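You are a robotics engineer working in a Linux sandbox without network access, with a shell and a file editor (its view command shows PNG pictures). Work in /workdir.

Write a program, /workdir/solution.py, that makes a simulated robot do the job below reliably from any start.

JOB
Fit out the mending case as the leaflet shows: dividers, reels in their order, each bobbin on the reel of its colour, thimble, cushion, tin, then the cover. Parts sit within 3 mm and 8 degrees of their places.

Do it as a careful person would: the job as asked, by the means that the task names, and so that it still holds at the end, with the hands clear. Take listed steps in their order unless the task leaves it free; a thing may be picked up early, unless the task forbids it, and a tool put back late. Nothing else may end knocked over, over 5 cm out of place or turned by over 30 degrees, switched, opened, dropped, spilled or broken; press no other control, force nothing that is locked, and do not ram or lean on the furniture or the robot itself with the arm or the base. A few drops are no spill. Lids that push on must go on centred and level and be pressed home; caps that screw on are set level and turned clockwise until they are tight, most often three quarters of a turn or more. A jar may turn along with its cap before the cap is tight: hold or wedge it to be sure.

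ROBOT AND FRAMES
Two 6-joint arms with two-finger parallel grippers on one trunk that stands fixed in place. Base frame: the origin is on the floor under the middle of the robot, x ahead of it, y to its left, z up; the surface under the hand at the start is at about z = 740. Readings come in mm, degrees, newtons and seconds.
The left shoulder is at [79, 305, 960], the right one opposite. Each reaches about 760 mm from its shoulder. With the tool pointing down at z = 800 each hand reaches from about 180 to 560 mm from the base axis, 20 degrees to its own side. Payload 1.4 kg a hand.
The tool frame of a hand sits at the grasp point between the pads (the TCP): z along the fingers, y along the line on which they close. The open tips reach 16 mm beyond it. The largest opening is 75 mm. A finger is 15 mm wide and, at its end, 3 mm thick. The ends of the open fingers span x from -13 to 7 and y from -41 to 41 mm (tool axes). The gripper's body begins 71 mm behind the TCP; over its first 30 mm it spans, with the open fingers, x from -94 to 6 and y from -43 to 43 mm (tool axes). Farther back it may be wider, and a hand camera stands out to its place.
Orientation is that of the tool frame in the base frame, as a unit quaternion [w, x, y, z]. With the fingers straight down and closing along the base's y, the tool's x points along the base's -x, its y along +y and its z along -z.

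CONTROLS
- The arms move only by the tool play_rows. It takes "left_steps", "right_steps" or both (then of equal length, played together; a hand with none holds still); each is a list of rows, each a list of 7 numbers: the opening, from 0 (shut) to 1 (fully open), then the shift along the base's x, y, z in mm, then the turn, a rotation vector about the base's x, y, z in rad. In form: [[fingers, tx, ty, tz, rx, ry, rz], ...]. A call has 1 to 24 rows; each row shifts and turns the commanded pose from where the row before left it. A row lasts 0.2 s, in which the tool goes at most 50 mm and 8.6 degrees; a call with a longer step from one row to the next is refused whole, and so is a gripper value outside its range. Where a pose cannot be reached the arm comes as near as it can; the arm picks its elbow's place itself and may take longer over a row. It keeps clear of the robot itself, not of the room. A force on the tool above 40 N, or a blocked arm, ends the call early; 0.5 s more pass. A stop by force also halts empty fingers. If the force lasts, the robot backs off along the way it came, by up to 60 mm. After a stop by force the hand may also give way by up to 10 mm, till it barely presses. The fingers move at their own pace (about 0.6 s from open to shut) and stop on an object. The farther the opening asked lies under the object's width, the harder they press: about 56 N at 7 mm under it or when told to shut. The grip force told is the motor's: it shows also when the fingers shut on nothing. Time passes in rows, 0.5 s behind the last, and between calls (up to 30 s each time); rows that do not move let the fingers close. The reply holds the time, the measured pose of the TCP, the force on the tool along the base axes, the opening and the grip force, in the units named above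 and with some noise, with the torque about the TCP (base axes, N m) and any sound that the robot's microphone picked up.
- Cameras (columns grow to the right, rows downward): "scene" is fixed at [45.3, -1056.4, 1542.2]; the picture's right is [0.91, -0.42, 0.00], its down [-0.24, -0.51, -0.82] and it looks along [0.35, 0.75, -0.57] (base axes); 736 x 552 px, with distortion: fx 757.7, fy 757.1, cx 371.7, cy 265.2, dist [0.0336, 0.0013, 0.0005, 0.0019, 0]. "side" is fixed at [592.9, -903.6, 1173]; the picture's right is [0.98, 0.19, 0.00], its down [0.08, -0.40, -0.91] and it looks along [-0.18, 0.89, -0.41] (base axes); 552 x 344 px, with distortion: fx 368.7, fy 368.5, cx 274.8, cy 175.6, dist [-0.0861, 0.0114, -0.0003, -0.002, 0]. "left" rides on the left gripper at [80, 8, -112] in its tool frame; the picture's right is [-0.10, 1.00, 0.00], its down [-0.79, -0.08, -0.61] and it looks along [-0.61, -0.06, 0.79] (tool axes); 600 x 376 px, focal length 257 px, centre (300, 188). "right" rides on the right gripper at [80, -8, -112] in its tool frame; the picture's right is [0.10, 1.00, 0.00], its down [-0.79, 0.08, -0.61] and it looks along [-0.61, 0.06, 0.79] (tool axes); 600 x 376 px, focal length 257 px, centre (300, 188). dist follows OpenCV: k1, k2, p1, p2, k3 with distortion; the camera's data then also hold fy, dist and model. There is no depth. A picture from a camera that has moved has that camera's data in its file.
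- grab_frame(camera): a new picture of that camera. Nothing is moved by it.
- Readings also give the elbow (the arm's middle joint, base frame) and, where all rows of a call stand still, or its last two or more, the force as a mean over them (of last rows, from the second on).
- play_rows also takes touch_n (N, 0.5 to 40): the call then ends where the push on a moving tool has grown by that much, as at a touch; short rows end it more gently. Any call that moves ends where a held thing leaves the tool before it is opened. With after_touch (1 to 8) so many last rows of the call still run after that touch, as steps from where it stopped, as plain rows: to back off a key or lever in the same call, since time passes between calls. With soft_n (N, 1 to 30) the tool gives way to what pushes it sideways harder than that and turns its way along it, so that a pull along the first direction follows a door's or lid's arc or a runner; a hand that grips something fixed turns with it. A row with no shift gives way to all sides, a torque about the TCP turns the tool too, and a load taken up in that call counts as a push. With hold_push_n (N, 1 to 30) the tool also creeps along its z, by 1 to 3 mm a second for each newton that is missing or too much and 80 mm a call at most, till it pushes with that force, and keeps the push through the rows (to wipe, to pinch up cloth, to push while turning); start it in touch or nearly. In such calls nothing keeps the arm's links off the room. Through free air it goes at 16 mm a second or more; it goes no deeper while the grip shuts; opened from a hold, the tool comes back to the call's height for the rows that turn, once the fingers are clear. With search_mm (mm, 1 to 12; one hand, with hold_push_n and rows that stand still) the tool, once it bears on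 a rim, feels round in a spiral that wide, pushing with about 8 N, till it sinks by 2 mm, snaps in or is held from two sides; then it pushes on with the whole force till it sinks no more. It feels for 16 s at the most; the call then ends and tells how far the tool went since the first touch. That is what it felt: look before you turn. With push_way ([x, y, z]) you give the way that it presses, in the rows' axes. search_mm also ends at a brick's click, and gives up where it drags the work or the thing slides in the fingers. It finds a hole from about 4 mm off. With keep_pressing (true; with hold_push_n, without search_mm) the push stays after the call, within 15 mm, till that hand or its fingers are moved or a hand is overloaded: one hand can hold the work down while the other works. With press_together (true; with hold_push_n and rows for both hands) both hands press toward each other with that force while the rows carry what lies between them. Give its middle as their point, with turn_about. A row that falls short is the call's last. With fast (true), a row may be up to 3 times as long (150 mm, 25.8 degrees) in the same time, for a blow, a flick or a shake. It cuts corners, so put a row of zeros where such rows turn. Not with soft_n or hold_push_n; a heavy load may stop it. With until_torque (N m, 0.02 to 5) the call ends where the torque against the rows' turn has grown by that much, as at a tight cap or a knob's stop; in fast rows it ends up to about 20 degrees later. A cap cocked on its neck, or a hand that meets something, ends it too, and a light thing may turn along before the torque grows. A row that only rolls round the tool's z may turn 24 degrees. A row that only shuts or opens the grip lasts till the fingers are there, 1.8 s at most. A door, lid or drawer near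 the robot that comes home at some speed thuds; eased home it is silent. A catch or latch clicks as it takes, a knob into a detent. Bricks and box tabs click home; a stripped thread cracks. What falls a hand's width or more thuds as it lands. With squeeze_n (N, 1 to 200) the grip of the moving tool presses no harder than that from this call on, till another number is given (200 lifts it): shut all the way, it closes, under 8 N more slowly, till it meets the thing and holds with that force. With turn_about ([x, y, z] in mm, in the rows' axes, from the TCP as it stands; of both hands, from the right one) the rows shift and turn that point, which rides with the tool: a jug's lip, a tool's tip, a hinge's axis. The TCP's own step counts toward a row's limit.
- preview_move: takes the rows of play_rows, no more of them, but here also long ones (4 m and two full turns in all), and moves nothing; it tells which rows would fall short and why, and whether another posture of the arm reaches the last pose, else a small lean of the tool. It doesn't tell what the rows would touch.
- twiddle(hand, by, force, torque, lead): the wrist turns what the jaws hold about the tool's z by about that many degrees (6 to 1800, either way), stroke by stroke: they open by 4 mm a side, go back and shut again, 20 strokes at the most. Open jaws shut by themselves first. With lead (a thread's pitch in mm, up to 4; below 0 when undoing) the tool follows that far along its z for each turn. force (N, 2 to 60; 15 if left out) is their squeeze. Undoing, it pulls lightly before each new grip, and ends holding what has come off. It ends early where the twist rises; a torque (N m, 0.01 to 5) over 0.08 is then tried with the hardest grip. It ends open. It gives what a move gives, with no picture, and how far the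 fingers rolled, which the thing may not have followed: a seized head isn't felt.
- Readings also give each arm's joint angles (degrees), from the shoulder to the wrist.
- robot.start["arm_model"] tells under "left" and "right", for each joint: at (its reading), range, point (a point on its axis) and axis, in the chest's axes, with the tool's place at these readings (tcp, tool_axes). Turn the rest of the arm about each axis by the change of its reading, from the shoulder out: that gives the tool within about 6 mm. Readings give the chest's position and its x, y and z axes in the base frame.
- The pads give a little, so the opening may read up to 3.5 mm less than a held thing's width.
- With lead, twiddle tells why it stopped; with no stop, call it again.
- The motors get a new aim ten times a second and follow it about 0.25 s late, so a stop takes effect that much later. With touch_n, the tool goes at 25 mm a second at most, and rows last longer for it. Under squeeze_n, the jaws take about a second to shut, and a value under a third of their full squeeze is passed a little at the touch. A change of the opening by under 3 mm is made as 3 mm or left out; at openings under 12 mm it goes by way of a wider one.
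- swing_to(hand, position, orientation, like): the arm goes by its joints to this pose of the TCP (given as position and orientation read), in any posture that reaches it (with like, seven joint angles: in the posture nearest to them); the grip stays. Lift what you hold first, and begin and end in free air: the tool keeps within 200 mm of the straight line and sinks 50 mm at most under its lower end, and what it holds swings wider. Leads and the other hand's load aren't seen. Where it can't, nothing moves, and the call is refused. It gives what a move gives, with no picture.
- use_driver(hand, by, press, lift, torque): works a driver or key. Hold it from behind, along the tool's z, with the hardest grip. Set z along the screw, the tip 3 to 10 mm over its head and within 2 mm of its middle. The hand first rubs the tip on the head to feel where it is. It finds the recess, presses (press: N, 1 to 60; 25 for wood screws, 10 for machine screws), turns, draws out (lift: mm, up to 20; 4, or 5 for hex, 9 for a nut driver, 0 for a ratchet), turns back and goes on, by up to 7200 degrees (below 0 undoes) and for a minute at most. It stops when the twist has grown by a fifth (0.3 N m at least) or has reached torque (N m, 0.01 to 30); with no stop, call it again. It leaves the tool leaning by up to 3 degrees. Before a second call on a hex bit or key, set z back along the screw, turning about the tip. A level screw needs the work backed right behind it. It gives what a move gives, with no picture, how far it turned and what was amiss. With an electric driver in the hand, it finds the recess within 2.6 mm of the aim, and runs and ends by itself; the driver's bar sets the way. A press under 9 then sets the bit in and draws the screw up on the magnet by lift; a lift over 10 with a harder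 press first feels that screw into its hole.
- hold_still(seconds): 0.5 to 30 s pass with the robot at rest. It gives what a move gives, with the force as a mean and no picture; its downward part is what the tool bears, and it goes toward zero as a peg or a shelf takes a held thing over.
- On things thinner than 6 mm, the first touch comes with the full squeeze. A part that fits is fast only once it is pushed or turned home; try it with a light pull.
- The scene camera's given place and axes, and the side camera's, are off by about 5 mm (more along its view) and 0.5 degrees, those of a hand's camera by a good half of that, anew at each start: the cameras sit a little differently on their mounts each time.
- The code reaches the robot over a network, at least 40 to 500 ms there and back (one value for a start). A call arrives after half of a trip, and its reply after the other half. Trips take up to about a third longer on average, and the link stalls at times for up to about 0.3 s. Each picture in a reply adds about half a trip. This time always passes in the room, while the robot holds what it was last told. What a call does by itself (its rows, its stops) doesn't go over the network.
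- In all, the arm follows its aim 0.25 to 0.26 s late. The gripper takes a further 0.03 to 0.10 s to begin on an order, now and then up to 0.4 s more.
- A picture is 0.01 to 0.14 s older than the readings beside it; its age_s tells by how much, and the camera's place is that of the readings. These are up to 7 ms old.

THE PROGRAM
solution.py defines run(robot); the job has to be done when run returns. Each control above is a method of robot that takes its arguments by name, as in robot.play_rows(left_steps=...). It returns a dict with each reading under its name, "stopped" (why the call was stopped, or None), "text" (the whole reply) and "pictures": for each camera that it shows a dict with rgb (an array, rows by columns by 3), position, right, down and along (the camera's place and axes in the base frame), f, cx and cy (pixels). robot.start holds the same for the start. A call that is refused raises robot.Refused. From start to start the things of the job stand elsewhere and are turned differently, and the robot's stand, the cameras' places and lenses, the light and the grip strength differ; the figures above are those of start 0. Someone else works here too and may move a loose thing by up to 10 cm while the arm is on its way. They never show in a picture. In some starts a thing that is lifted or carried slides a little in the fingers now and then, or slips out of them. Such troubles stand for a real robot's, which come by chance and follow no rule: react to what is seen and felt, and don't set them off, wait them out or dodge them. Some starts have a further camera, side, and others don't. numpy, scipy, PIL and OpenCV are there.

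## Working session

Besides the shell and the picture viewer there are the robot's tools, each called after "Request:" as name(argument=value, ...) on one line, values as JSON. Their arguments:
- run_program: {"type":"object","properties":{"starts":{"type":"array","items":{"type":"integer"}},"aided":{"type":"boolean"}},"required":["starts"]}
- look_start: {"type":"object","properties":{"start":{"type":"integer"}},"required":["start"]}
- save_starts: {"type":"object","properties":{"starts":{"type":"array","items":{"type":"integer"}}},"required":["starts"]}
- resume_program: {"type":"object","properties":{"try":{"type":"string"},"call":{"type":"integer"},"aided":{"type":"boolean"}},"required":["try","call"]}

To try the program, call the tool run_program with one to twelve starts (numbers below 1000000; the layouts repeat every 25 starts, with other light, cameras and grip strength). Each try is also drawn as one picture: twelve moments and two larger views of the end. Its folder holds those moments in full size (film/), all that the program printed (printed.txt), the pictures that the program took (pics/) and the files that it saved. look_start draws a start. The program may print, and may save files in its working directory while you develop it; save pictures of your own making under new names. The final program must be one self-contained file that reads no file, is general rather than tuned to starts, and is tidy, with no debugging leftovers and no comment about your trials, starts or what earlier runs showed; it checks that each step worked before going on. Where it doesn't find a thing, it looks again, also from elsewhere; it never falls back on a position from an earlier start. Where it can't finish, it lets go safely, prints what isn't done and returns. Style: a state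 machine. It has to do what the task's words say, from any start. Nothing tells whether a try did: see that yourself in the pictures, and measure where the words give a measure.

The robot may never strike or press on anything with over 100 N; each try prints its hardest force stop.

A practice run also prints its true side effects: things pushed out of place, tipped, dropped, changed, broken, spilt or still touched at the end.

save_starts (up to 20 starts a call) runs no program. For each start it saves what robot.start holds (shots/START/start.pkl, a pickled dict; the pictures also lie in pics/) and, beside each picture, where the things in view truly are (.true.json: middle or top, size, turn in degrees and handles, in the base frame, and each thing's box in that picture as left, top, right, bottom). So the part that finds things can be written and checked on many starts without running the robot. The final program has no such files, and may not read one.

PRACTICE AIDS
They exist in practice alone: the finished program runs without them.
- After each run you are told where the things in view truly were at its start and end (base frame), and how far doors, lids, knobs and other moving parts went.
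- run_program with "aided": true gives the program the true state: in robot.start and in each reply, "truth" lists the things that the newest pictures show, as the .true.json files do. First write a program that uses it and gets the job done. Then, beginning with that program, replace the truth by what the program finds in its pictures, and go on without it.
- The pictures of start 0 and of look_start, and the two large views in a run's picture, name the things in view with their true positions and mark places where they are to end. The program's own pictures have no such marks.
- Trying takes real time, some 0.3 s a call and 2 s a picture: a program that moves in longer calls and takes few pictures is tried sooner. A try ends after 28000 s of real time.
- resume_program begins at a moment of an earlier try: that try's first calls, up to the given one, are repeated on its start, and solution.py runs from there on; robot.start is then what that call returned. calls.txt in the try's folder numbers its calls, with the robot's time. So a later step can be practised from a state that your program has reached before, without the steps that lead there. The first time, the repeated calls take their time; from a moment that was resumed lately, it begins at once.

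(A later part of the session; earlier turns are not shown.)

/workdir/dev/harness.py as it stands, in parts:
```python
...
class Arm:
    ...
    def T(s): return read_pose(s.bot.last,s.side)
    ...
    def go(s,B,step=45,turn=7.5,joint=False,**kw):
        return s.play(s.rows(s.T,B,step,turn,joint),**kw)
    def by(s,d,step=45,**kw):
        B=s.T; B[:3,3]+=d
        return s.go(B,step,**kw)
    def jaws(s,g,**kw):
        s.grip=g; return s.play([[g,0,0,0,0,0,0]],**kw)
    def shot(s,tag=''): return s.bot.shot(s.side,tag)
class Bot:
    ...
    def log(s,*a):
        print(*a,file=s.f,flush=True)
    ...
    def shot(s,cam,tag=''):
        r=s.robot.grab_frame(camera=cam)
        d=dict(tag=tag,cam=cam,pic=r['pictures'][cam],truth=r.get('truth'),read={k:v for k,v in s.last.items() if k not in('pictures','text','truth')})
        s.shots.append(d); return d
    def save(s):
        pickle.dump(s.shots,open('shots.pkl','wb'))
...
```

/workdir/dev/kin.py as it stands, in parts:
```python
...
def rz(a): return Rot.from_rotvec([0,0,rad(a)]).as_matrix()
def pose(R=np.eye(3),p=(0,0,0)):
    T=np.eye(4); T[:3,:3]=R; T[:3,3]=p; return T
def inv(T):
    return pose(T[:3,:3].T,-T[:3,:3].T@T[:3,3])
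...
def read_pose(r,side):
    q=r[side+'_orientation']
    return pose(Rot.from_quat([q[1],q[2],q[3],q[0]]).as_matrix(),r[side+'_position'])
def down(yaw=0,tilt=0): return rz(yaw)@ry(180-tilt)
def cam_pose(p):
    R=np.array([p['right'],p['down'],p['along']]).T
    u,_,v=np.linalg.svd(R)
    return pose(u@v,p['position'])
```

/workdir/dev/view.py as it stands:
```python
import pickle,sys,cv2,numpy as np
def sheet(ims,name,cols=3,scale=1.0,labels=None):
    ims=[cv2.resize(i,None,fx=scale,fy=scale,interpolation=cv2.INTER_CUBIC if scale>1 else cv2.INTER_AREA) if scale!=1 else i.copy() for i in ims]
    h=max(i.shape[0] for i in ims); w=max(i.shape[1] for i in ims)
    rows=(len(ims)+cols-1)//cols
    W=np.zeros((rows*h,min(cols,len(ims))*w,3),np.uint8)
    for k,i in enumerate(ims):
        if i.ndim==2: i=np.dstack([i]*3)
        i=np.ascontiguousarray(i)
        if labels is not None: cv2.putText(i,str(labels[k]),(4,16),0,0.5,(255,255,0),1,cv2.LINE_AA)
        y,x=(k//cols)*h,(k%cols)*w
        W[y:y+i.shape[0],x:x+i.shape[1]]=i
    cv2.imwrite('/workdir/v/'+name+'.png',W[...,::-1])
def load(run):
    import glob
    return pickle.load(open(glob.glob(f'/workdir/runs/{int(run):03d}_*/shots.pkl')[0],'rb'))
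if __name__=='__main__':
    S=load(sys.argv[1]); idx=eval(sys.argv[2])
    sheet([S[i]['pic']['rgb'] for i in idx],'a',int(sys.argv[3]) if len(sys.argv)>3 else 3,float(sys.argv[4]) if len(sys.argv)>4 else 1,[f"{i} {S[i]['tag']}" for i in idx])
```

View /workdir/v/a.png

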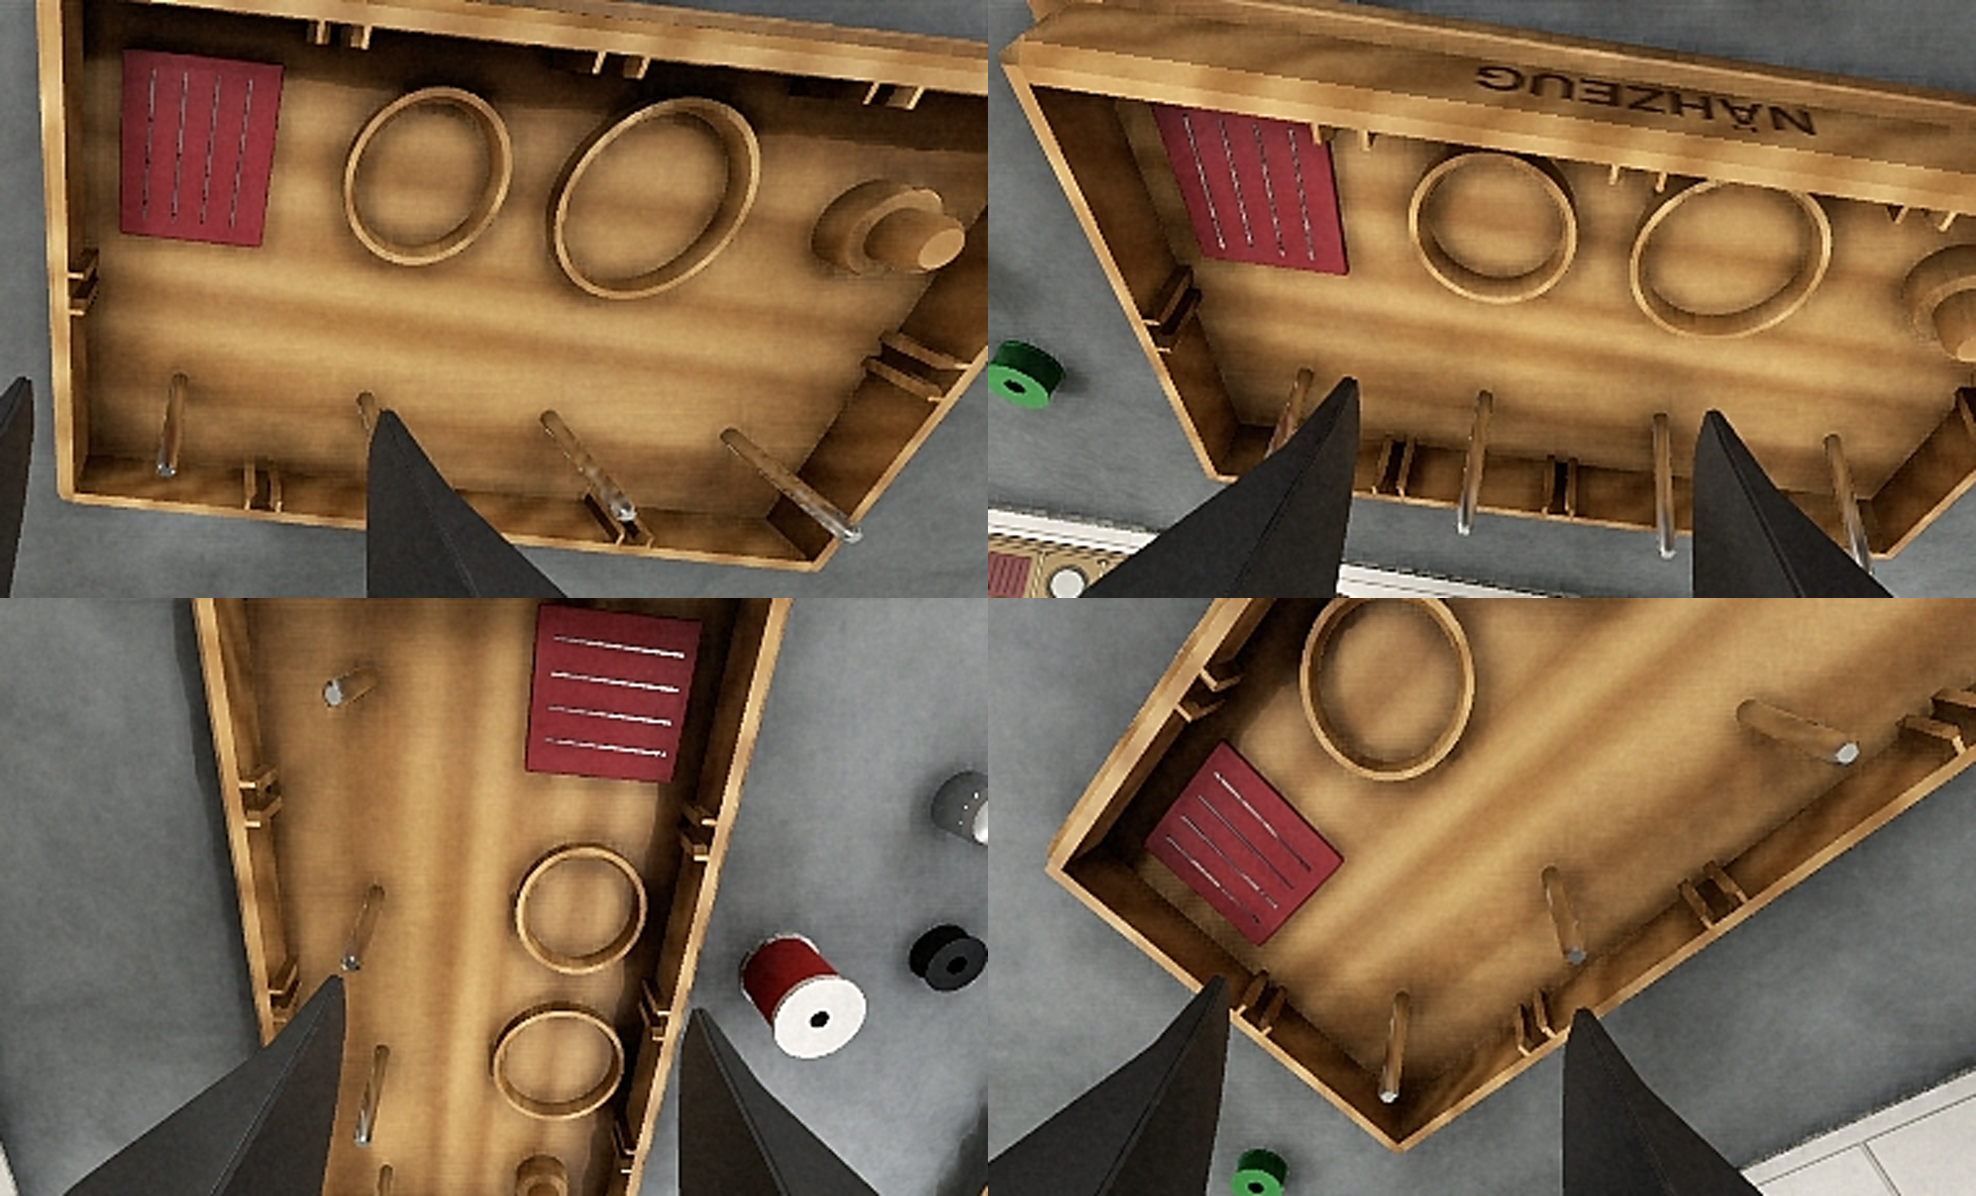

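View /workdir/v/b.png

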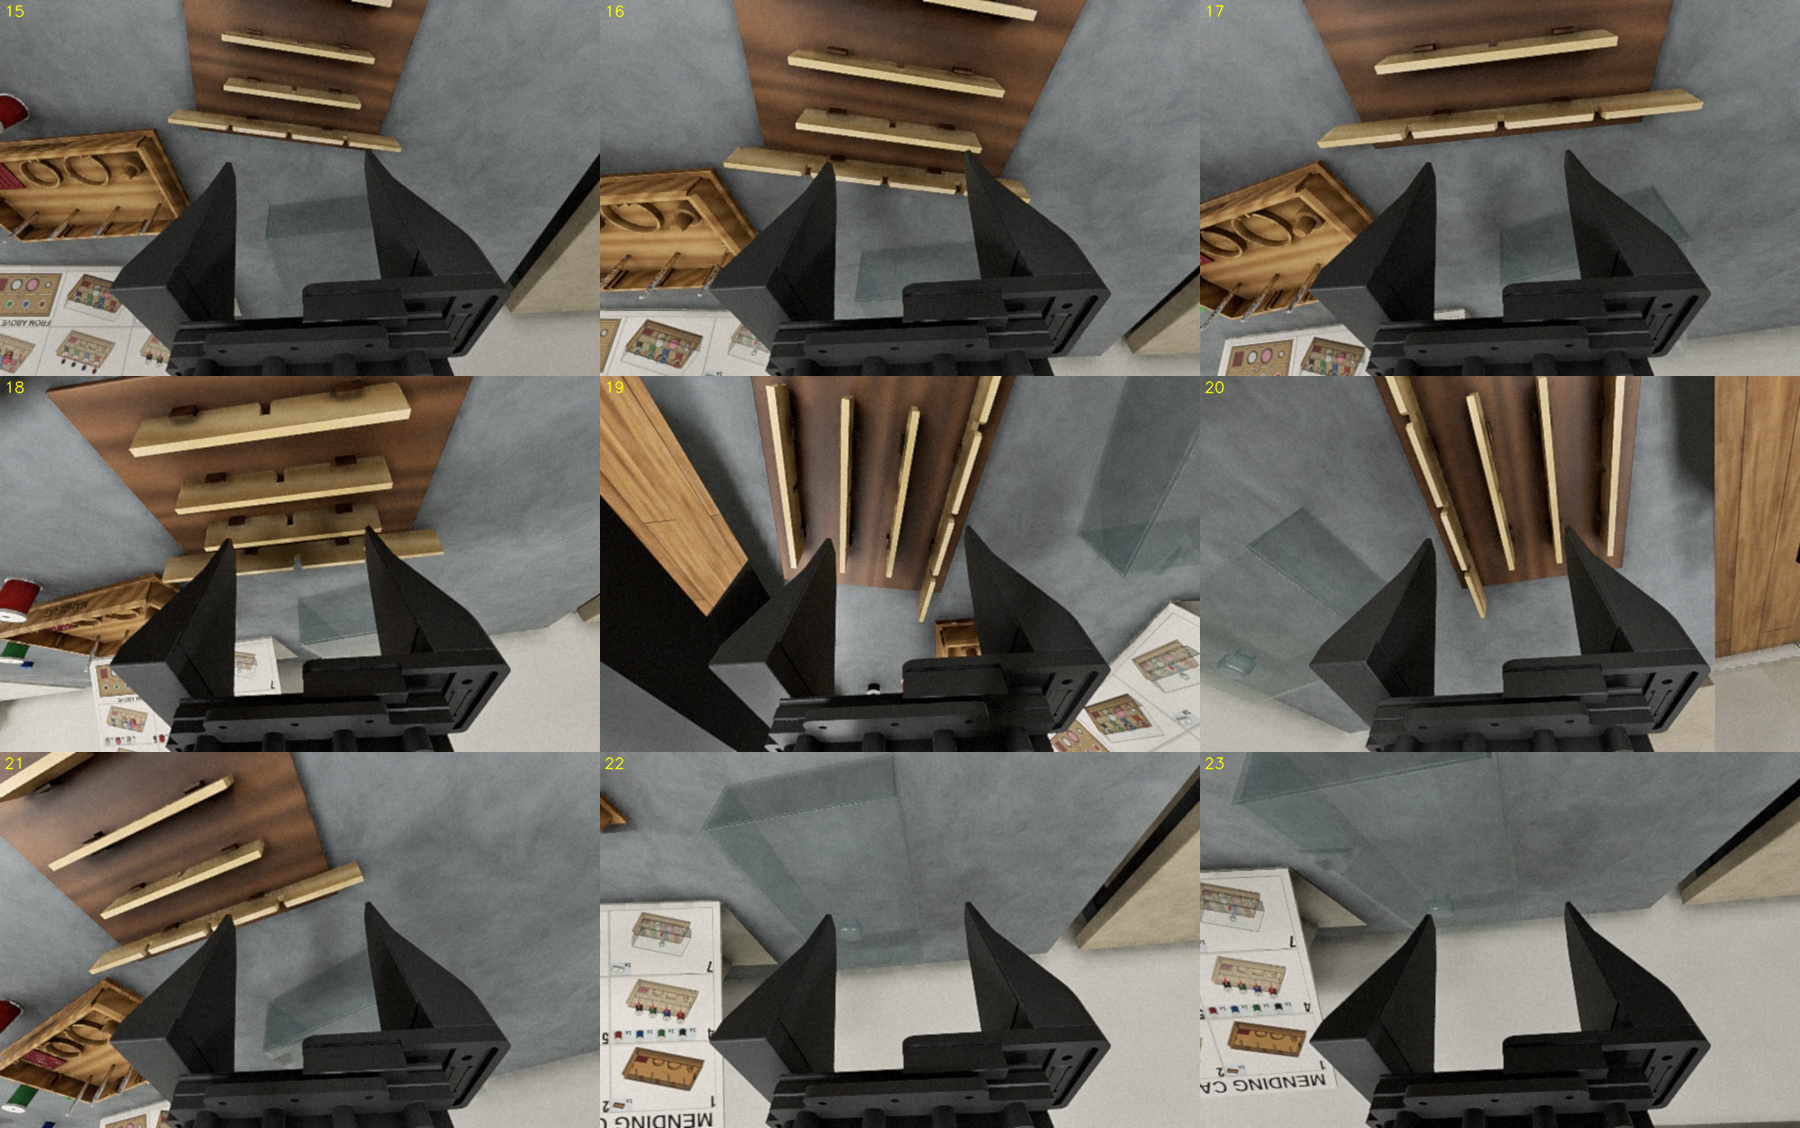

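```bash
cd /workdir; cat > solution.py <<'EOF'
import sys,os
sys.path.insert(0,'/workdir/dev')
from harness import *
def run(robot):
    b=Bot(robot)
    L,R=b.left,b.right
    def st(A,tag): b.log(tag,A.T[:3,3],b.last[A.side+'_ft_force'],b.last[A.side+'_wrist_torque'],b.last[A.side+'_width'],b.last['stopped'])
    L.go(pose(down(20),[270,400,960]),joint=True)
    R.go(pose(down(0),[400,-102,830]),joint=True)
    R.jaws(0.45); R.shot('above')
    R.go(pose(down(0),[400,-102,790]),step=15); st(R,'low'); R.shot('low')
    R.go(pose(down(0),[400,-102,772]),step=5,touch_n=8); st(R,'low'); R.shot('low')
    R.jaws(0.0); st(R,'grip'); R.shot('grip')
    for k in range(4):
        R.by([0,0,10],step=5); st(R,'lift'); R.shot('lift')
    b.shot('scene')
    R.by([0,0,-38],step=5); st(R,'down')
    R.by([30,20,0],step=5); st(R,'drag'); R.shot('drag')
    R.go(pose(down(-10),R.T[:3,3]),turn=2); st(R,'turn'); R.shot('turn')
    R.by([30,20,0],step=5); st(R,'drag'); R.shot('drag')
    R.jaws(0.45); R.by([0,0,80]); R.shot('end')
    b.save()
EOF
```

```text
(no output)
```

Request:
run_program(starts=[2], aided=true)

```text
start 2: the program ran to its end; ended at 25 s after 29 calls; force stops 0; side effects: none; picture: runs/005_start2/film.png
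truly, at the start (base frame, mm): mending case middle [430.0, 22.0, 771.0], turned -91.0 degrees; long divider middle [371.0, 305.0, 758.0], turned -105.0 degrees; short divider middle [255.0, 335.0, 758.0], turned -105.0 degrees; short divider middle [293.0, 325.0, 758.0], turned -105.0 degrees; short divider middle [332.0, 315.0, 758.0], turned -105.0 degrees; red cotton reel middle [318.0, 16.0, 759.0], turned 164.0 degrees; red bobbin middle [286.0, -158.0, 746.0], turned -21.0 degrees; blue cotton reel middle [444.0, -452.0, 759.0], turned -163.0 degrees; blue bobbin middle [530.0, -385.0, 746.0], turned 9.0 degrees; green cotton reel middle [423.0, -195.0, 759.0], turned -142.0 degrees; green bobbin middle [479.0, -173.0, 746.0], turned -44.0 degrees; black cotton reel middle [332.0, -229.0, 759.0], turned -133.0 degrees; black bobbin middle [259.0, 7.0, 746.0], turned -114.0 degrees; thimble middle [275.0, -45.0, 751.0], turned 156.0 degrees; pin cushion middle [268.0, -319.0, 760.0], turned 124.0 degrees; button tin middle [264.0, -471.0, 763.0], turned 172.0 degrees
truly, at the end (base frame, mm): mending case middle [509.0, 29.0, 771.0], turned -106.0 degrees; long divider middle [371.0, 305.0, 758.0], turned -105.0 degrees; short divider middle [255.0, 335.0, 758.0], turned -105.0 degrees; short divider middle [293.0, 325.0, 758.0], turned -105.0 degrees; short divider middle [332.0, 315.0, 758.0], turned -105.0 degrees; red cotton reel middle [318.0, 16.0, 759.0], turned 164.0 degrees; red bobbin middle [286.0, -158.0, 746.0], turned -21.0 degrees; blue cotton reel middle [444.0, -452.0, 759.0], turned -163.0 degrees; blue bobbin middle [530.0, -385.0, 746.0], turned 9.0 degrees; green cotton reel middle [423.0, -195.0, 759.0], turned -142.0 degrees;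 green bobbin middle [479.0, -173.0, 746.0], turned -44.0 degrees; black cotton reel middle [332.0, -229.0, 759.0], turned -133.0 degrees; black bobbin middle [259.0, 7.0, 746.0], turned -114.0 degrees; thimble middle [275.0, -45.0, 751.0], turned 156.0 degrees; pin cushion middle [268.0, -319.0, 760.0], turned 124.0 degrees; button tin middle [264.0, -471.0, 763.0], turned 172.0 degrees
```

```bash
cd /workdir; cat runs/005_start2/log.txt; python3 dev/view.py 5 "[0,1,2,3,6,7,8,9,11]" 3 0.8
```

```text
low [ 400.5 -101.4  789.9] [0.4, -0.6, 1.3] [-0.01, 0.03, -0.02] 33.9 None
low [ 400.2 -102.2  771.2] [-0.3, 0.0, 0.2] [-0.04, 0.02, -0.03] 33.9 None
grip [401.5 -98.7 770.1] [0.1, 1.0, 0.6] [-0.09, 0.01, 0.12] 9.3 None
lift [ 398.9 -102.6  776.6] [0.8, 1.0, -3.6] [-0.13, 0.02, 0.09] 9.0 None
lift [ 397.9 -105.5  786.9] [-2.8, -1.2, -3.6] [-0.21, 0.07, -0.02] 9.0 None
lift [ 398.5 -106.   796.6] [-0.1, -0.1, -3.3] [-0.13, -0.01, 0.05] 9.0 None
lift [ 398.1 -106.5  806.8] [0.3, 0.4, -4.8] [-0.35, 0.14, 0.02] 9.0 None
down [ 401.4 -105.4  772.3] [1.2, -0.6, -0.1] [0.02, -0.12, -0.09] 8.1 None
drag [427.  -89.  771.5] [-3.4, -1.7, 0.9] [-0.14, 0.07, 0.05] 8.1 None
turn [427.2 -87.3 771.8] [-5.8, -2.2, -0.1] [-0.37, -0.08, 0.11] 7.8 None
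drag [450.6 -71.8 772.4] [-6.8, -3.1, 0.2] [-0.27, 0.31, 0.09] 7.8 None
```

View /workdir/v/a.png

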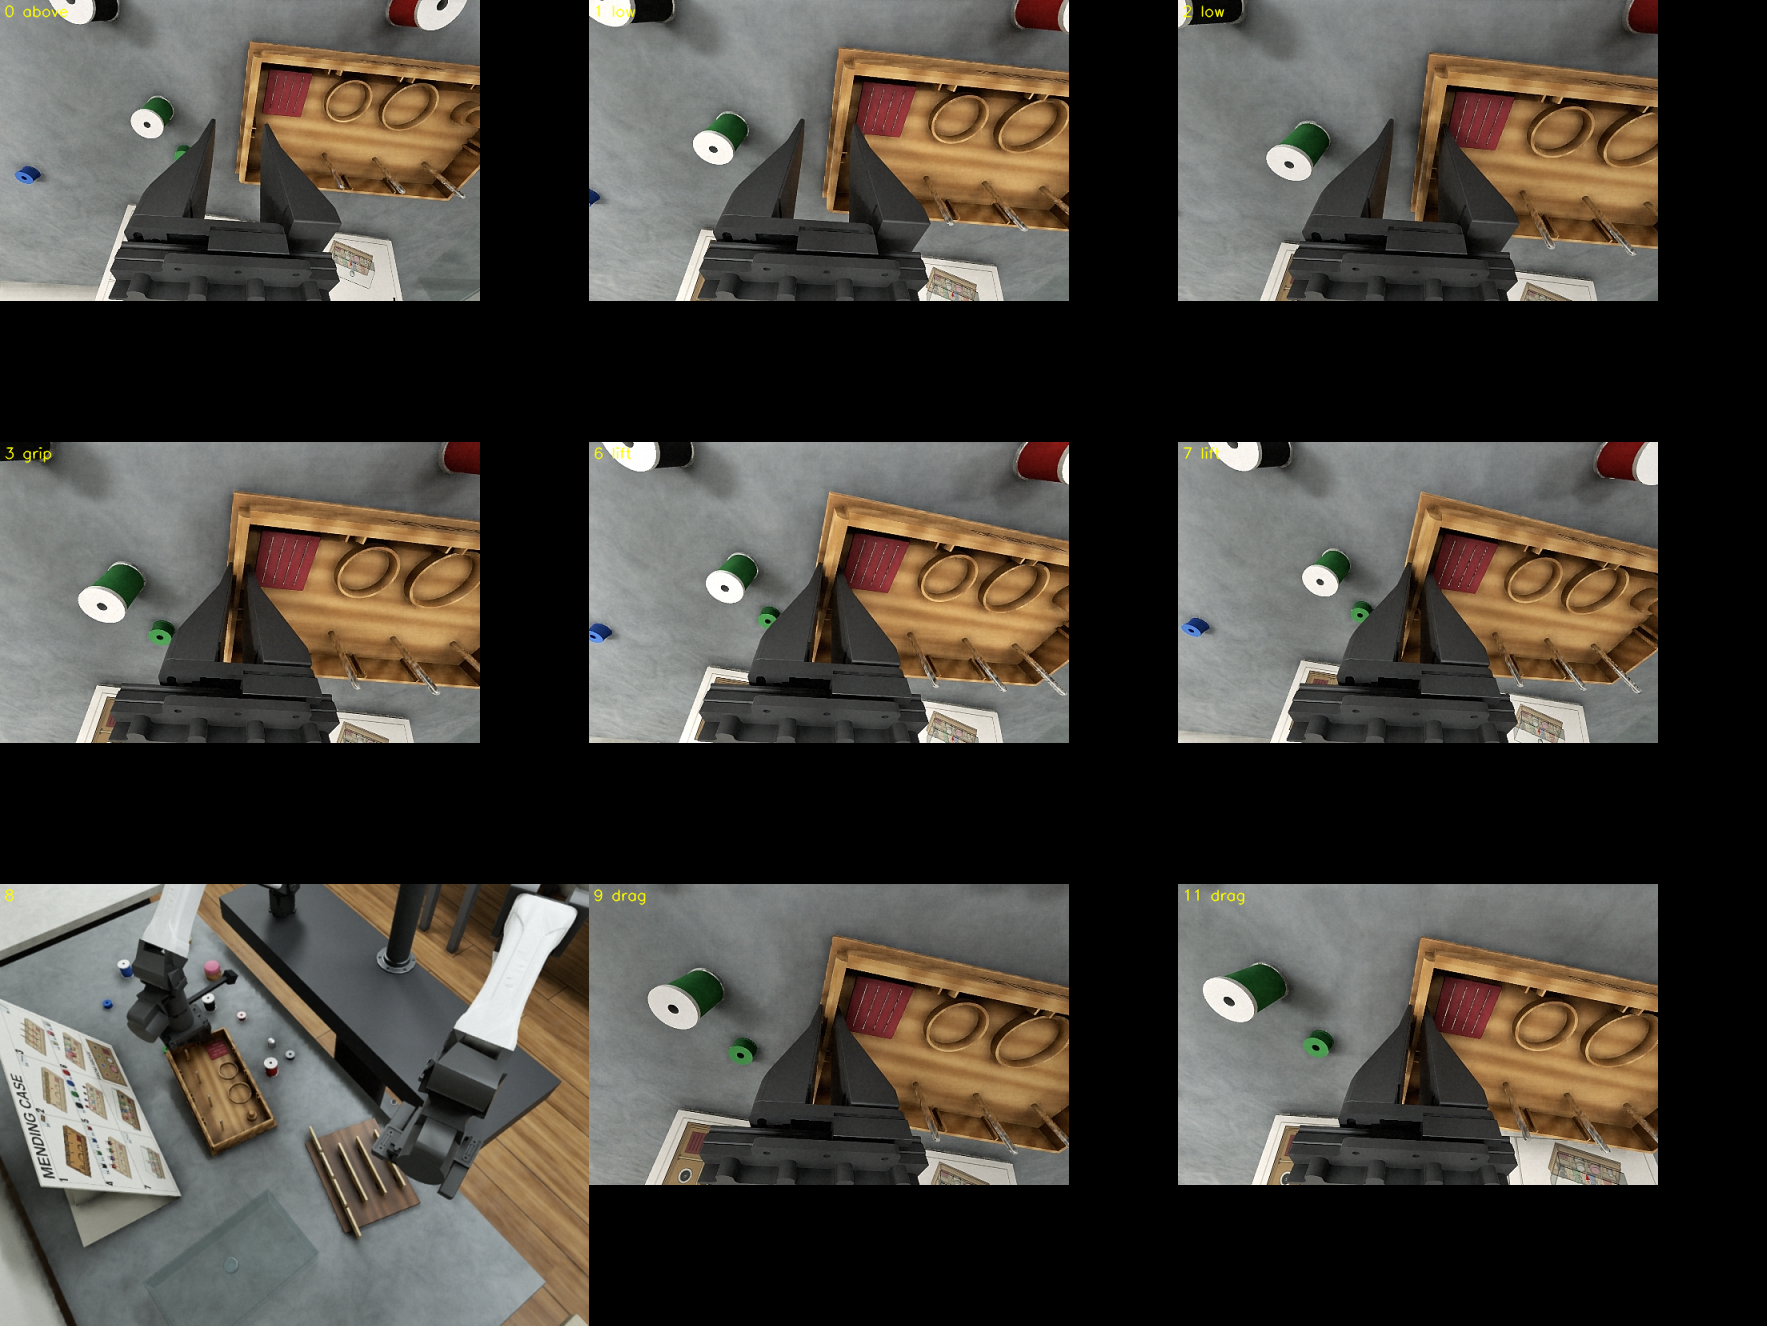

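```bash
cd /workdir
cat > dev/track0.py <<'EOF'
from kin import *
import cv2
from scipy.optimize import least_squares
class Pic:
    def __init__(s,p):
        s.rgb=p['rgb']; s.T=cam_pose(p); s.f=p['f']; s.fy=p.get('fy',p['f']); s.c=np.array([p['cx'],p['cy']]); s.dist=np.array(p.get('dist',[0,0,0,0,0.]))
        s.h,s.w=s.rgb.shape[:2]
        x=s.rgb.astype(np.float32); s.x=x
    def px(s,Q):
        x,y=Q[...,0]/Q[...,2],Q[...,1]/Q[...,2]
        return np.stack([x*s.f+s.c[0]-OFF,y*s.fy+s.c[1]-OFF],-1)
OFF=0.5
def tr(T,P): return P@T[:3,:3].T+T[:3,3]
def expm(v): return pose(Rot.from_rotvec(v[:3]).as_matrix(),v[3:])
def seg(a,b,inw,step=4):
    a,b=np.array(a,float),np.array(b,float); n=max(1,int(round(np.linalg.norm(b-a)/step)))
    return a,b,inw,n
def line(a,b,inw,n):
    a,b=np.array(a,float),np.array(b,float)
    t=(np.arange(n)+.5)/n
    return a+(b-a)*t[:,None],np.tile((b-a)/np.linalg.norm(b-a),(n,1)),np.tile(inw,(n,1))
def circle(c,r,sign,n):
    t=np.arange(n)*2*np.pi/n; u=np.stack([np.cos(t),np.sin(t),0*t],1)
    return np.array(c)+r*u,np.stack([-np.sin(t),np.cos(t),0*t],1),-sign*u
def rect(x0,x1,y0,y1,z,sign,nx,ny):
    L=[line([x0,y0,z],[x1,y0,z],[0,sign,0],nx),line([x0,y1,z],[x1,y1,z],[0,-sign,0],nx),line([x0,y0,z],[x0,y1,z],[sign,0,0],ny),line([x1,y0,z],[x1,y1,z],[-sign,0,0],ny)]
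    return tuple(np.concatenate(k) for k in zip(*L))
def hidden(P,eye,boxes):
    d=eye-P; d/=np.linalg.norm(d,axis=1,keepdims=True); d[np.abs(d)<1e-9]=1e-9
    out=np.zeros(len(P),bool)
    for lo,hi in boxes:
        a=(np.array(lo)-P)/d; b=(np.array(hi)-P)/d
        t0=np.minimum(a,b).max(1); t1=np.maximum(a,b).min(1)
        out|=(t1>np.maximum(t0,0)+0.3)
    return out
def draw(pic,M,P,scale=3,col=(0,255,0),img=None):
    if img is None: img=cv2.resize(pic.rgb,None,fx=scale,fy=scale,interpolation=cv2.INTER_CUBIC)
    Q=tr(M,P); Q=Q[Q[:,2]>10]
    for u in (pic.px(Q)+.5)*scale-.5:
        if np.abs(u).max()<1e4: cv2.circle(img,(int(u[0]*16),int(u[1]*16)),12,col,-1,cv2.LINE_AA,4)
    return img
EOF
cat > dev/fitcase.py <<'EOF'
from track0 import *
from view import *
np.set_printoptions(precision=2,suppress=True,linewidth=200)
G=dict(ox=125,oy=69,ix=120,iy=64,h=36,bx=130.5,by=74.5,bz=6,r1x=-30,r1y=-32,r1o=24,r1i=21.5,r1z=14,r2x=30,r2y=-32,r2o=21,r2i=18.5,r2z=14,px0=70,px1=110,py0=-54,py1=-10,pz=8)
def model(g):
    L=[(rect(-g['ox'],g['ox'],-g['oy'],g['oy'],g['h'],1,60,34),0),(rect(-g['ix'],g['ix'],-g['iy'],g['iy'],g['h'],-1,60,34),1),(rect(-g['bx'],g['bx'],-g['by'],g['by'],g['bz'],1,60,34),2)]
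    for k in '12':
        c=[g[f'r{k}x'],g[f'r{k}y'],g[f'r{k}z']]
        L+=[(circle(c,g[f'r{k}o'],1,40),1),(circle(c,g[f'r{k}i'],-1,40),1)]
    L+=[(rect(g['px0'],g['px1'],g['py0'],g['py1'],g['pz'],1,12,12),3)]
    P,Tn,In=[np.concatenate([l[0][i] for l in L]).astype(float) for i in range(3)]
    K=np.concatenate([np.full(len(l[0][0]),l[1]) for l in L])
    boxes=[([-g['ox'],-g['oy'],0],[g['ox'],-g['iy'],g['h']]),([-g['ox'],g['iy'],0],[g['ox'],g['oy'],g['h']]),([-g['ox'],-g['oy'],0],[-g['ix'],g['oy'],g['h']]),([g['ix'],-g['oy'],0],[g['ox'],g['oy'],g['h']]),([-g['bx'],-g['by'],0],[g['bx'],g['by'],g['bz']])]
    return P,Tn,In,K,boxes
def chans(pic):
    x=cv2.GaussianBlur(pic.x,(0,0),0.6); r,gg,b=x[...,0],x[...,1],x[...,2]
    lum=(0.4*r+0.5*gg+0.1*b)
    return np.dstack([0.5*lum+0.7*(r-b),lum,(r-b),(r-1.6*gg)])
def grip_mask(pic):
    d=(cv2.GaussianBlur(pic.x,(0,0),1.5).max(2)<75)&(np.ptp(cv2.GaussianBlur(pic.x,(0,0),1.5),axis=2)<12)
    d[:135]=0
    d=cv2.morphologyEx(d.astype(np.uint8),cv2.MORPH_OPEN,np.ones((3,3)))
    return cv2.dilate(d,np.ones((11,11)))>0
def measure(pic,M,mod,R):
    P,Tn,In,K,boxes=mod
    Q=tr(M,P); ok=Q[:,2]>20; ok&=~hidden(P,inv(M)[:3,3],boxes)
    u=pic.px(Q); t=pic.px(tr(M,P+Tn*.1))-u; t/=np.linalg.norm(t,axis=1,keepdims=True)
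    n=np.stack([-t[:,1],t[:,0]],1); n*=np.sign(((pic.px(tr(M,P+In*.1))-u)*n).sum(1))[:,None]
    ok&=(u[:,0]>3)&(u[:,0]<pic.w-4)&(u[:,1]>3)&(u[:,1]<pic.h-4)
    i=np.nonzero(ok)[0]; i=i[~pic.mask[u[i,1].astype(int),u[i,0].astype(int)]]
    s=np.arange(-R-1,R+1.01,.25); a=np.array([-2,-1,0,1,2.])
    X=(u[i,None,None]+s[None,:,None,None]*n[i,None,None]+a[None,None,:,None]*t[i,None,None]).astype(np.float32)
    V=cv2.remap(pic.ch,X[...,0].reshape(len(i),-1),X[...,1].reshape(len(i),-1),cv2.INTER_CUBIC,borderMode=cv2.BORDER_REPLICATE).reshape(len(i),len(s),5,4).mean(2)
    V=V[np.arange(len(i)),:,K[i]]
    D=V[:,4:]-V[:,:-4]; s=s[2:-2]
    j=np.argmax(D[:,1:-1]*np.exp(-(s[1:-1]/R)**2*.3),1)+1; r=np.arange(len(i))
    for _ in range(3):
        j=np.clip(j+np.where(D[r,j+1]>D[r,j],1,np.where(D[r,j-1]>D[r,j],-1,0)),1,len(s)-2)
    y0,y1,y2=D[r,j-1],D[r,j],D[r,j+1]
    off=s[j]+.25*np.clip(.5*(y0-y2)/np.minimum(y0-2*y1+y2,-1e-6),-1,1)
    good=(y1>5)&(y1>=y0)&(y1>=y2)
    i=i[good]
    return i,u[i]+n[i]*off[good,None],n[i],np.minimum(1,y1[good]/15)
def fit(pic,M,mod,Rs=(20,20,12,8,5,3,2)):
    for R in Rs:
        i,u,n,w=measure(pic,M,mod,R)
        f=lambda v:((pic.px(tr(M@expm(v),mod[0][i]))-u)*n).sum(1)*w
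        o=least_squares(f,np.zeros(6),loss='cauchy',f_scale=max(.4,R/6),x_scale=[.01]*3+[1]*3); M=M@expm(o.x)
    return M,np.median(np.abs(o.fun)),len(i)
if __name__=='__main__':
    S=[s for s in load(4) if s['tag']=='case']
    C=pose(rz(-91),[430,22,740])
    pics=[Pic(s['pic']) for s in S]; Ms=[]
    for p in pics:
        p.ch=chans(p); p.mask=grip_mask(p)
        M,e,n=fit(p,inv(p.T)@C,model(G)); Ms.append(M); print(e,n)
    keys=[k for k in G if k not in('bx','bz')]
    for R in (5,4,3,2,2,1.5):
        ms=[measure(p,M,model(G),R) for p,M in zip(pics,Ms)]
        def f(v):
            g=dict(G); g.update({k:G[k]+x for k,x in zip(keys,v)}); P=model(g)[0]
            return np.concatenate([((p.px(tr(M@expm(v[len(keys)+6*k:][:6]),P[i]))-u)*n).sum(1)*w for k,(p,M,(i,u,n,w)) in enumerate(zip(pics,Ms,ms))])
        o=least_squares(f,np.zeros(len(keys)+6*len(pics)),loss='cauchy',f_scale=max(.3,R/6),x_scale='jac',max_nfev=15)
        G.update({k:G[k]+x for k,x in zip(keys,o.x)}); Ms=[M@expm(o.x[len(keys)+6*k:][:6]) for k,M in enumerate(Ms)]
        print(np.median(np.abs(o.fun)))
    print({k:round(float(v),2) for k,v in G.items()})
    for s,p,M in zip(S,pics,Ms):
        Tt=C@inv(M); Tr=read_pose(s['read'],s['cam']); Tool=Tt@inv(p.T)@Tr
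        print(s['cam'],Tr[:3,3],'dp',Tool[:3,3]-Tr[:3,3],'drot',Rot.from_matrix(Tool[:3,:3]@Tr[:3,:3].T).as_rotvec(degrees=True),'tool',Rot.from_matrix(Tr[:3,:3].T@Tool[:3,:3]).as_rotvec(degrees=True))
    pickle.dump(Ms,open('Ms4.pkl','wb'))
    sheet([draw(p,M,model(G)[0][measure(p,M,model(G),2)[0]],2)[:480] for p,M in list(zip(pics,Ms))[1:9:2]],'a',2,.8)
EOF
cd dev; time python3 fitcase.py
```

```text
0.4189851174431771 625
0.5223013028771185 452
0.32632161684067185 398
0.36749519539575465 514
0.4211799192780572 378
0.2741204760315916 329
0.6411919406478392 468
0.5118731265769668 298
0.45804876632550484 560
0.2753017479505233 335
0.3486998478960563 288
0.49458669994876814 450
0.18921979500398722
0.15789717618665933
0.13876744606374225
0.12083923290075071
0.12024656888870883
0.1159867832952182
{'ox': 123.42, 'oy': 67.52, 'ix': 119.6, 'iy': 63.66, 'h': 34.25, 'bx': 130.5, 'by': 74.79, 'bz': 6.0, 'r1x': -29.91, 'r1y': -32.97, 'r1o': 24.48, 'r1i': 22.43, 'r1z': 17.27, 'r2x': 29.99, 'r2y': -32.95, 'r2o': 20.98, 'r2i': 18.96, 'r2z': 17.24, 'px0': 69.59, 'px1': 110.02, 'py0': -55.47, 'py1': -10.8, 'pz': 12.17}
right [432.1 -82.6 899.2] dp [ 4.81 -5.56 -0.83] drot [-1.67  3.37 -1.09] tool [1.66 3.37 1.1 ]
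right [437.2 -49.6 831.2] dp [ 4.95 -8.21 -1.16] drot [-1.9   3.18 -1.19] tool [1.91 3.18 1.17]
right [399.6  20.7 827. ] dp [  5.61 -11.92  -5.26] drot [-2.36  3.09 -0.98] tool [2.54 3.11 0.11]
right [430.6 -40.3 879. ] dp [ 2.7  -6.78 -2.31] drot [-2.38  3.11 -1.11] tool [-0.49  3.89  1.12]
right [419.9   1.  852.2] dp [  1.41 -10.19  -3.22] drot [-2.47  2.55 -1.26] tool [-2.55  2.47  1.28]
right [420.3 -60.  833.8] dp [ 1.06 -8.73 -2.72] drot [-2.26  2.79 -1.31] tool [-2.79  2.25  1.31]
right [430.3  19.2 882.4] dp [  4.1  -11.02  -3.52] drot [-2.24  3.22 -1.08] tool [3.79 1.04 1.05]
right [440.  -31.1 834. ] dp [  4.94 -12.06  -2.77] drot [-1.8   3.31 -1.29] tool [3.69 0.78 1.29]
left [426.6  96.2 901.1] dp [ 0.58 -0.85 -2.2 ] drot [-0.79 -1.   -0.49] tool [ 0.79 -1.    0.49]
left [431.1  63.6 841. ] dp [ 0.83 -2.65 -2.37] drot [-0.72 -0.94 -0.19] tool [-0.94 -0.73  0.19]
left [430.1  -2.6 838.6] dp [-0.1  -4.28 -2.71] drot [-0.78 -0.96 -0.38] tool [-1.08 -0.61  0.38]
left [429.9  63.4 834. ] dp [ 1.14 -2.45 -2.95] drot [-0.68 -0.83 -0.49] tool [-0.12 -1.07  0.49]
real	0m15.971s
user	0m25.926s
sys	0m0.399s
```

View /workdir/v/a.png

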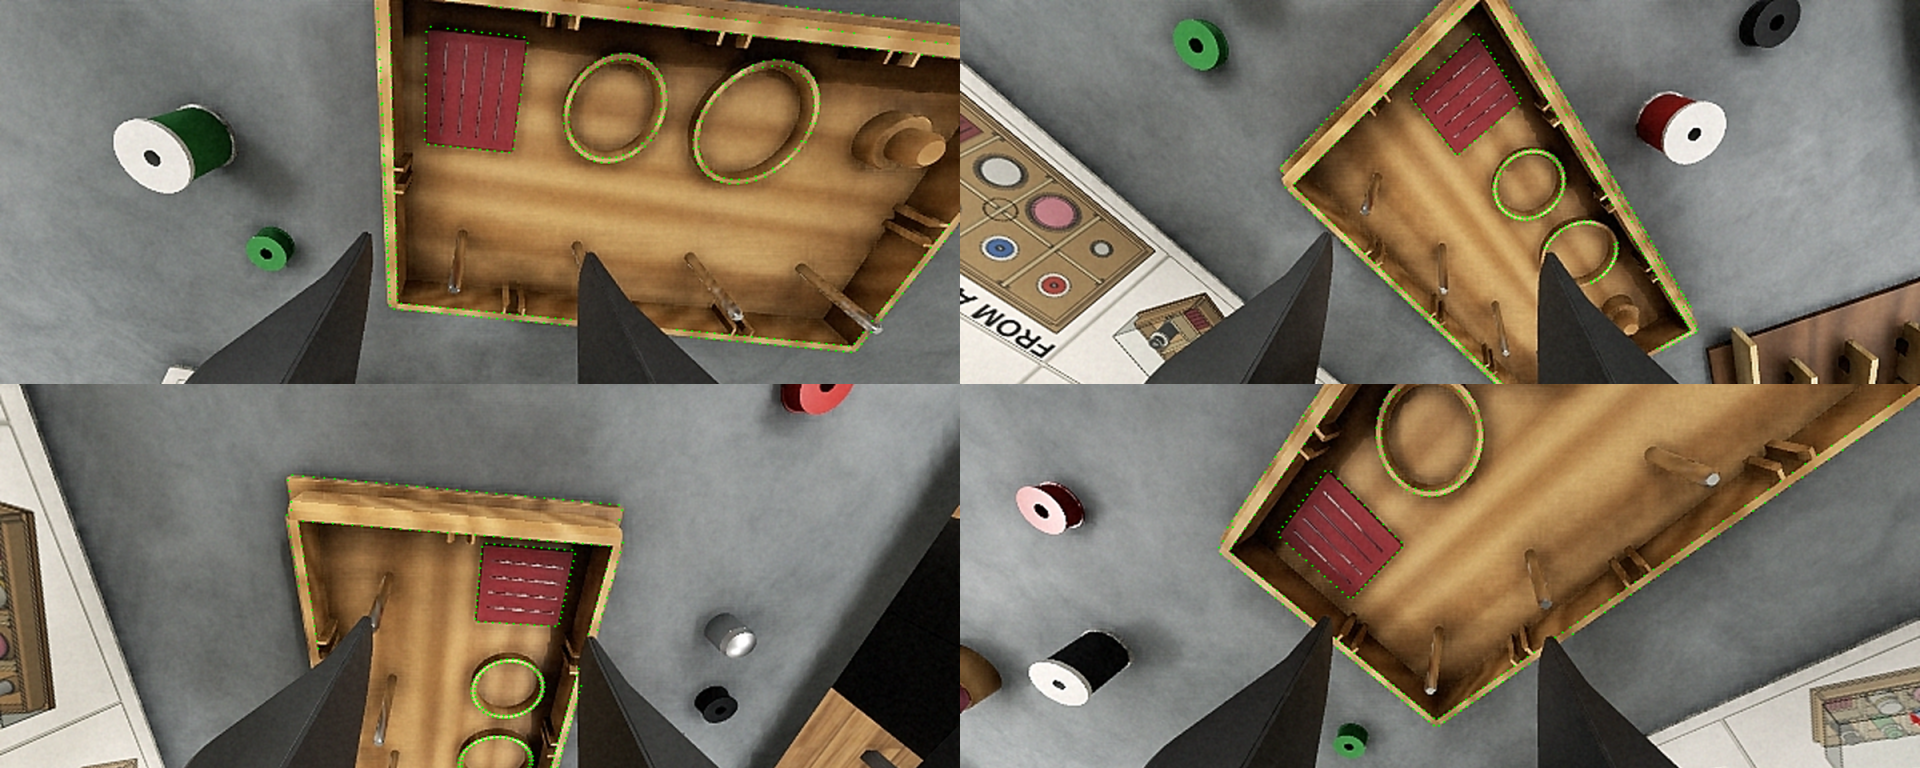

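```bash
cd /workdir/dev; cat > rect.py <<'EOF'
from fitcase import *
S=[s for s in load(4) if s['tag']=='case']; pics=[Pic(s['pic']) for s in S]; Ms=pickle.load(open('Ms4.pkl','rb'))
for p in pics: p.mask=grip_mask(p)
def ortho(o,ex,ey,w,h,res=.1,sel=None,grid=5):
    a,b=np.meshgrid(np.arange(-w/2,w/2,res),np.arange(-h/2,h/2,res)); P=np.array(o)+a[...,None]*np.array(ex)+b[...,None]*np.array(ey)
    acc=0;W=1e-9
    for k,(p,M) in enumerate(zip(pics,Ms)):
        if sel is not None and k not in sel: continue
        Q=tr(M,P); u=p.px(Q).astype(np.float32)
        v=cv2.remap(p.x,u[...,0],u[...,1],cv2.INTER_CUBIC); m=cv2.remap((~p.mask).astype(np.float32),u[...,0],u[...,1],cv2.INTER_NEAREST)*(200/Q[...,2])**3
        acc=acc+v*m[...,None]; W=W+m
    im=np.clip(acc/W[...,None]*1.2,0,255).astype(np.uint8)
    for gx in np.arange(-(w//2//grid)*grid,w/2,grid):
        for gy in np.arange(-(h//2//grid)*grid,h/2,grid): cv2.circle(im,(int((gx+w/2)/res),int((gy+h/2)/res)),2 if gx or gy else 3,(0,255,255) if gx or gy else (0,255,0),-1)
    return im
if __name__=='__main__':
    ims=[];lab=[]
    for z in (54,57,60,63,66): ims.append(ortho([30,33,z],[1,0,0],[0,1,0],30,30)); lab.append(f'spindle {z}')
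    for z in (28,31,34,37,40): ims.append(ortho([-90,-33,z],[1,0,0],[0,1,0],30,30)); lab.append(f'post {z}')
    for z in (28,31,32.5,34.25,36): ims.append(ortho([0,-60,z],[1,0,0],[0,1,0],30,30)); lab.append(f'rib {z}')
    for z in (28,31,32.5,34.25,36): ims.append(ortho([116,0,z],[1,0,0],[0,1,0],30,30)); lab.append(f'rib {z}')
    sheet(ims,'a',5,1,lab)
EOF
python3 rect.py
```

```text
(no output)
```

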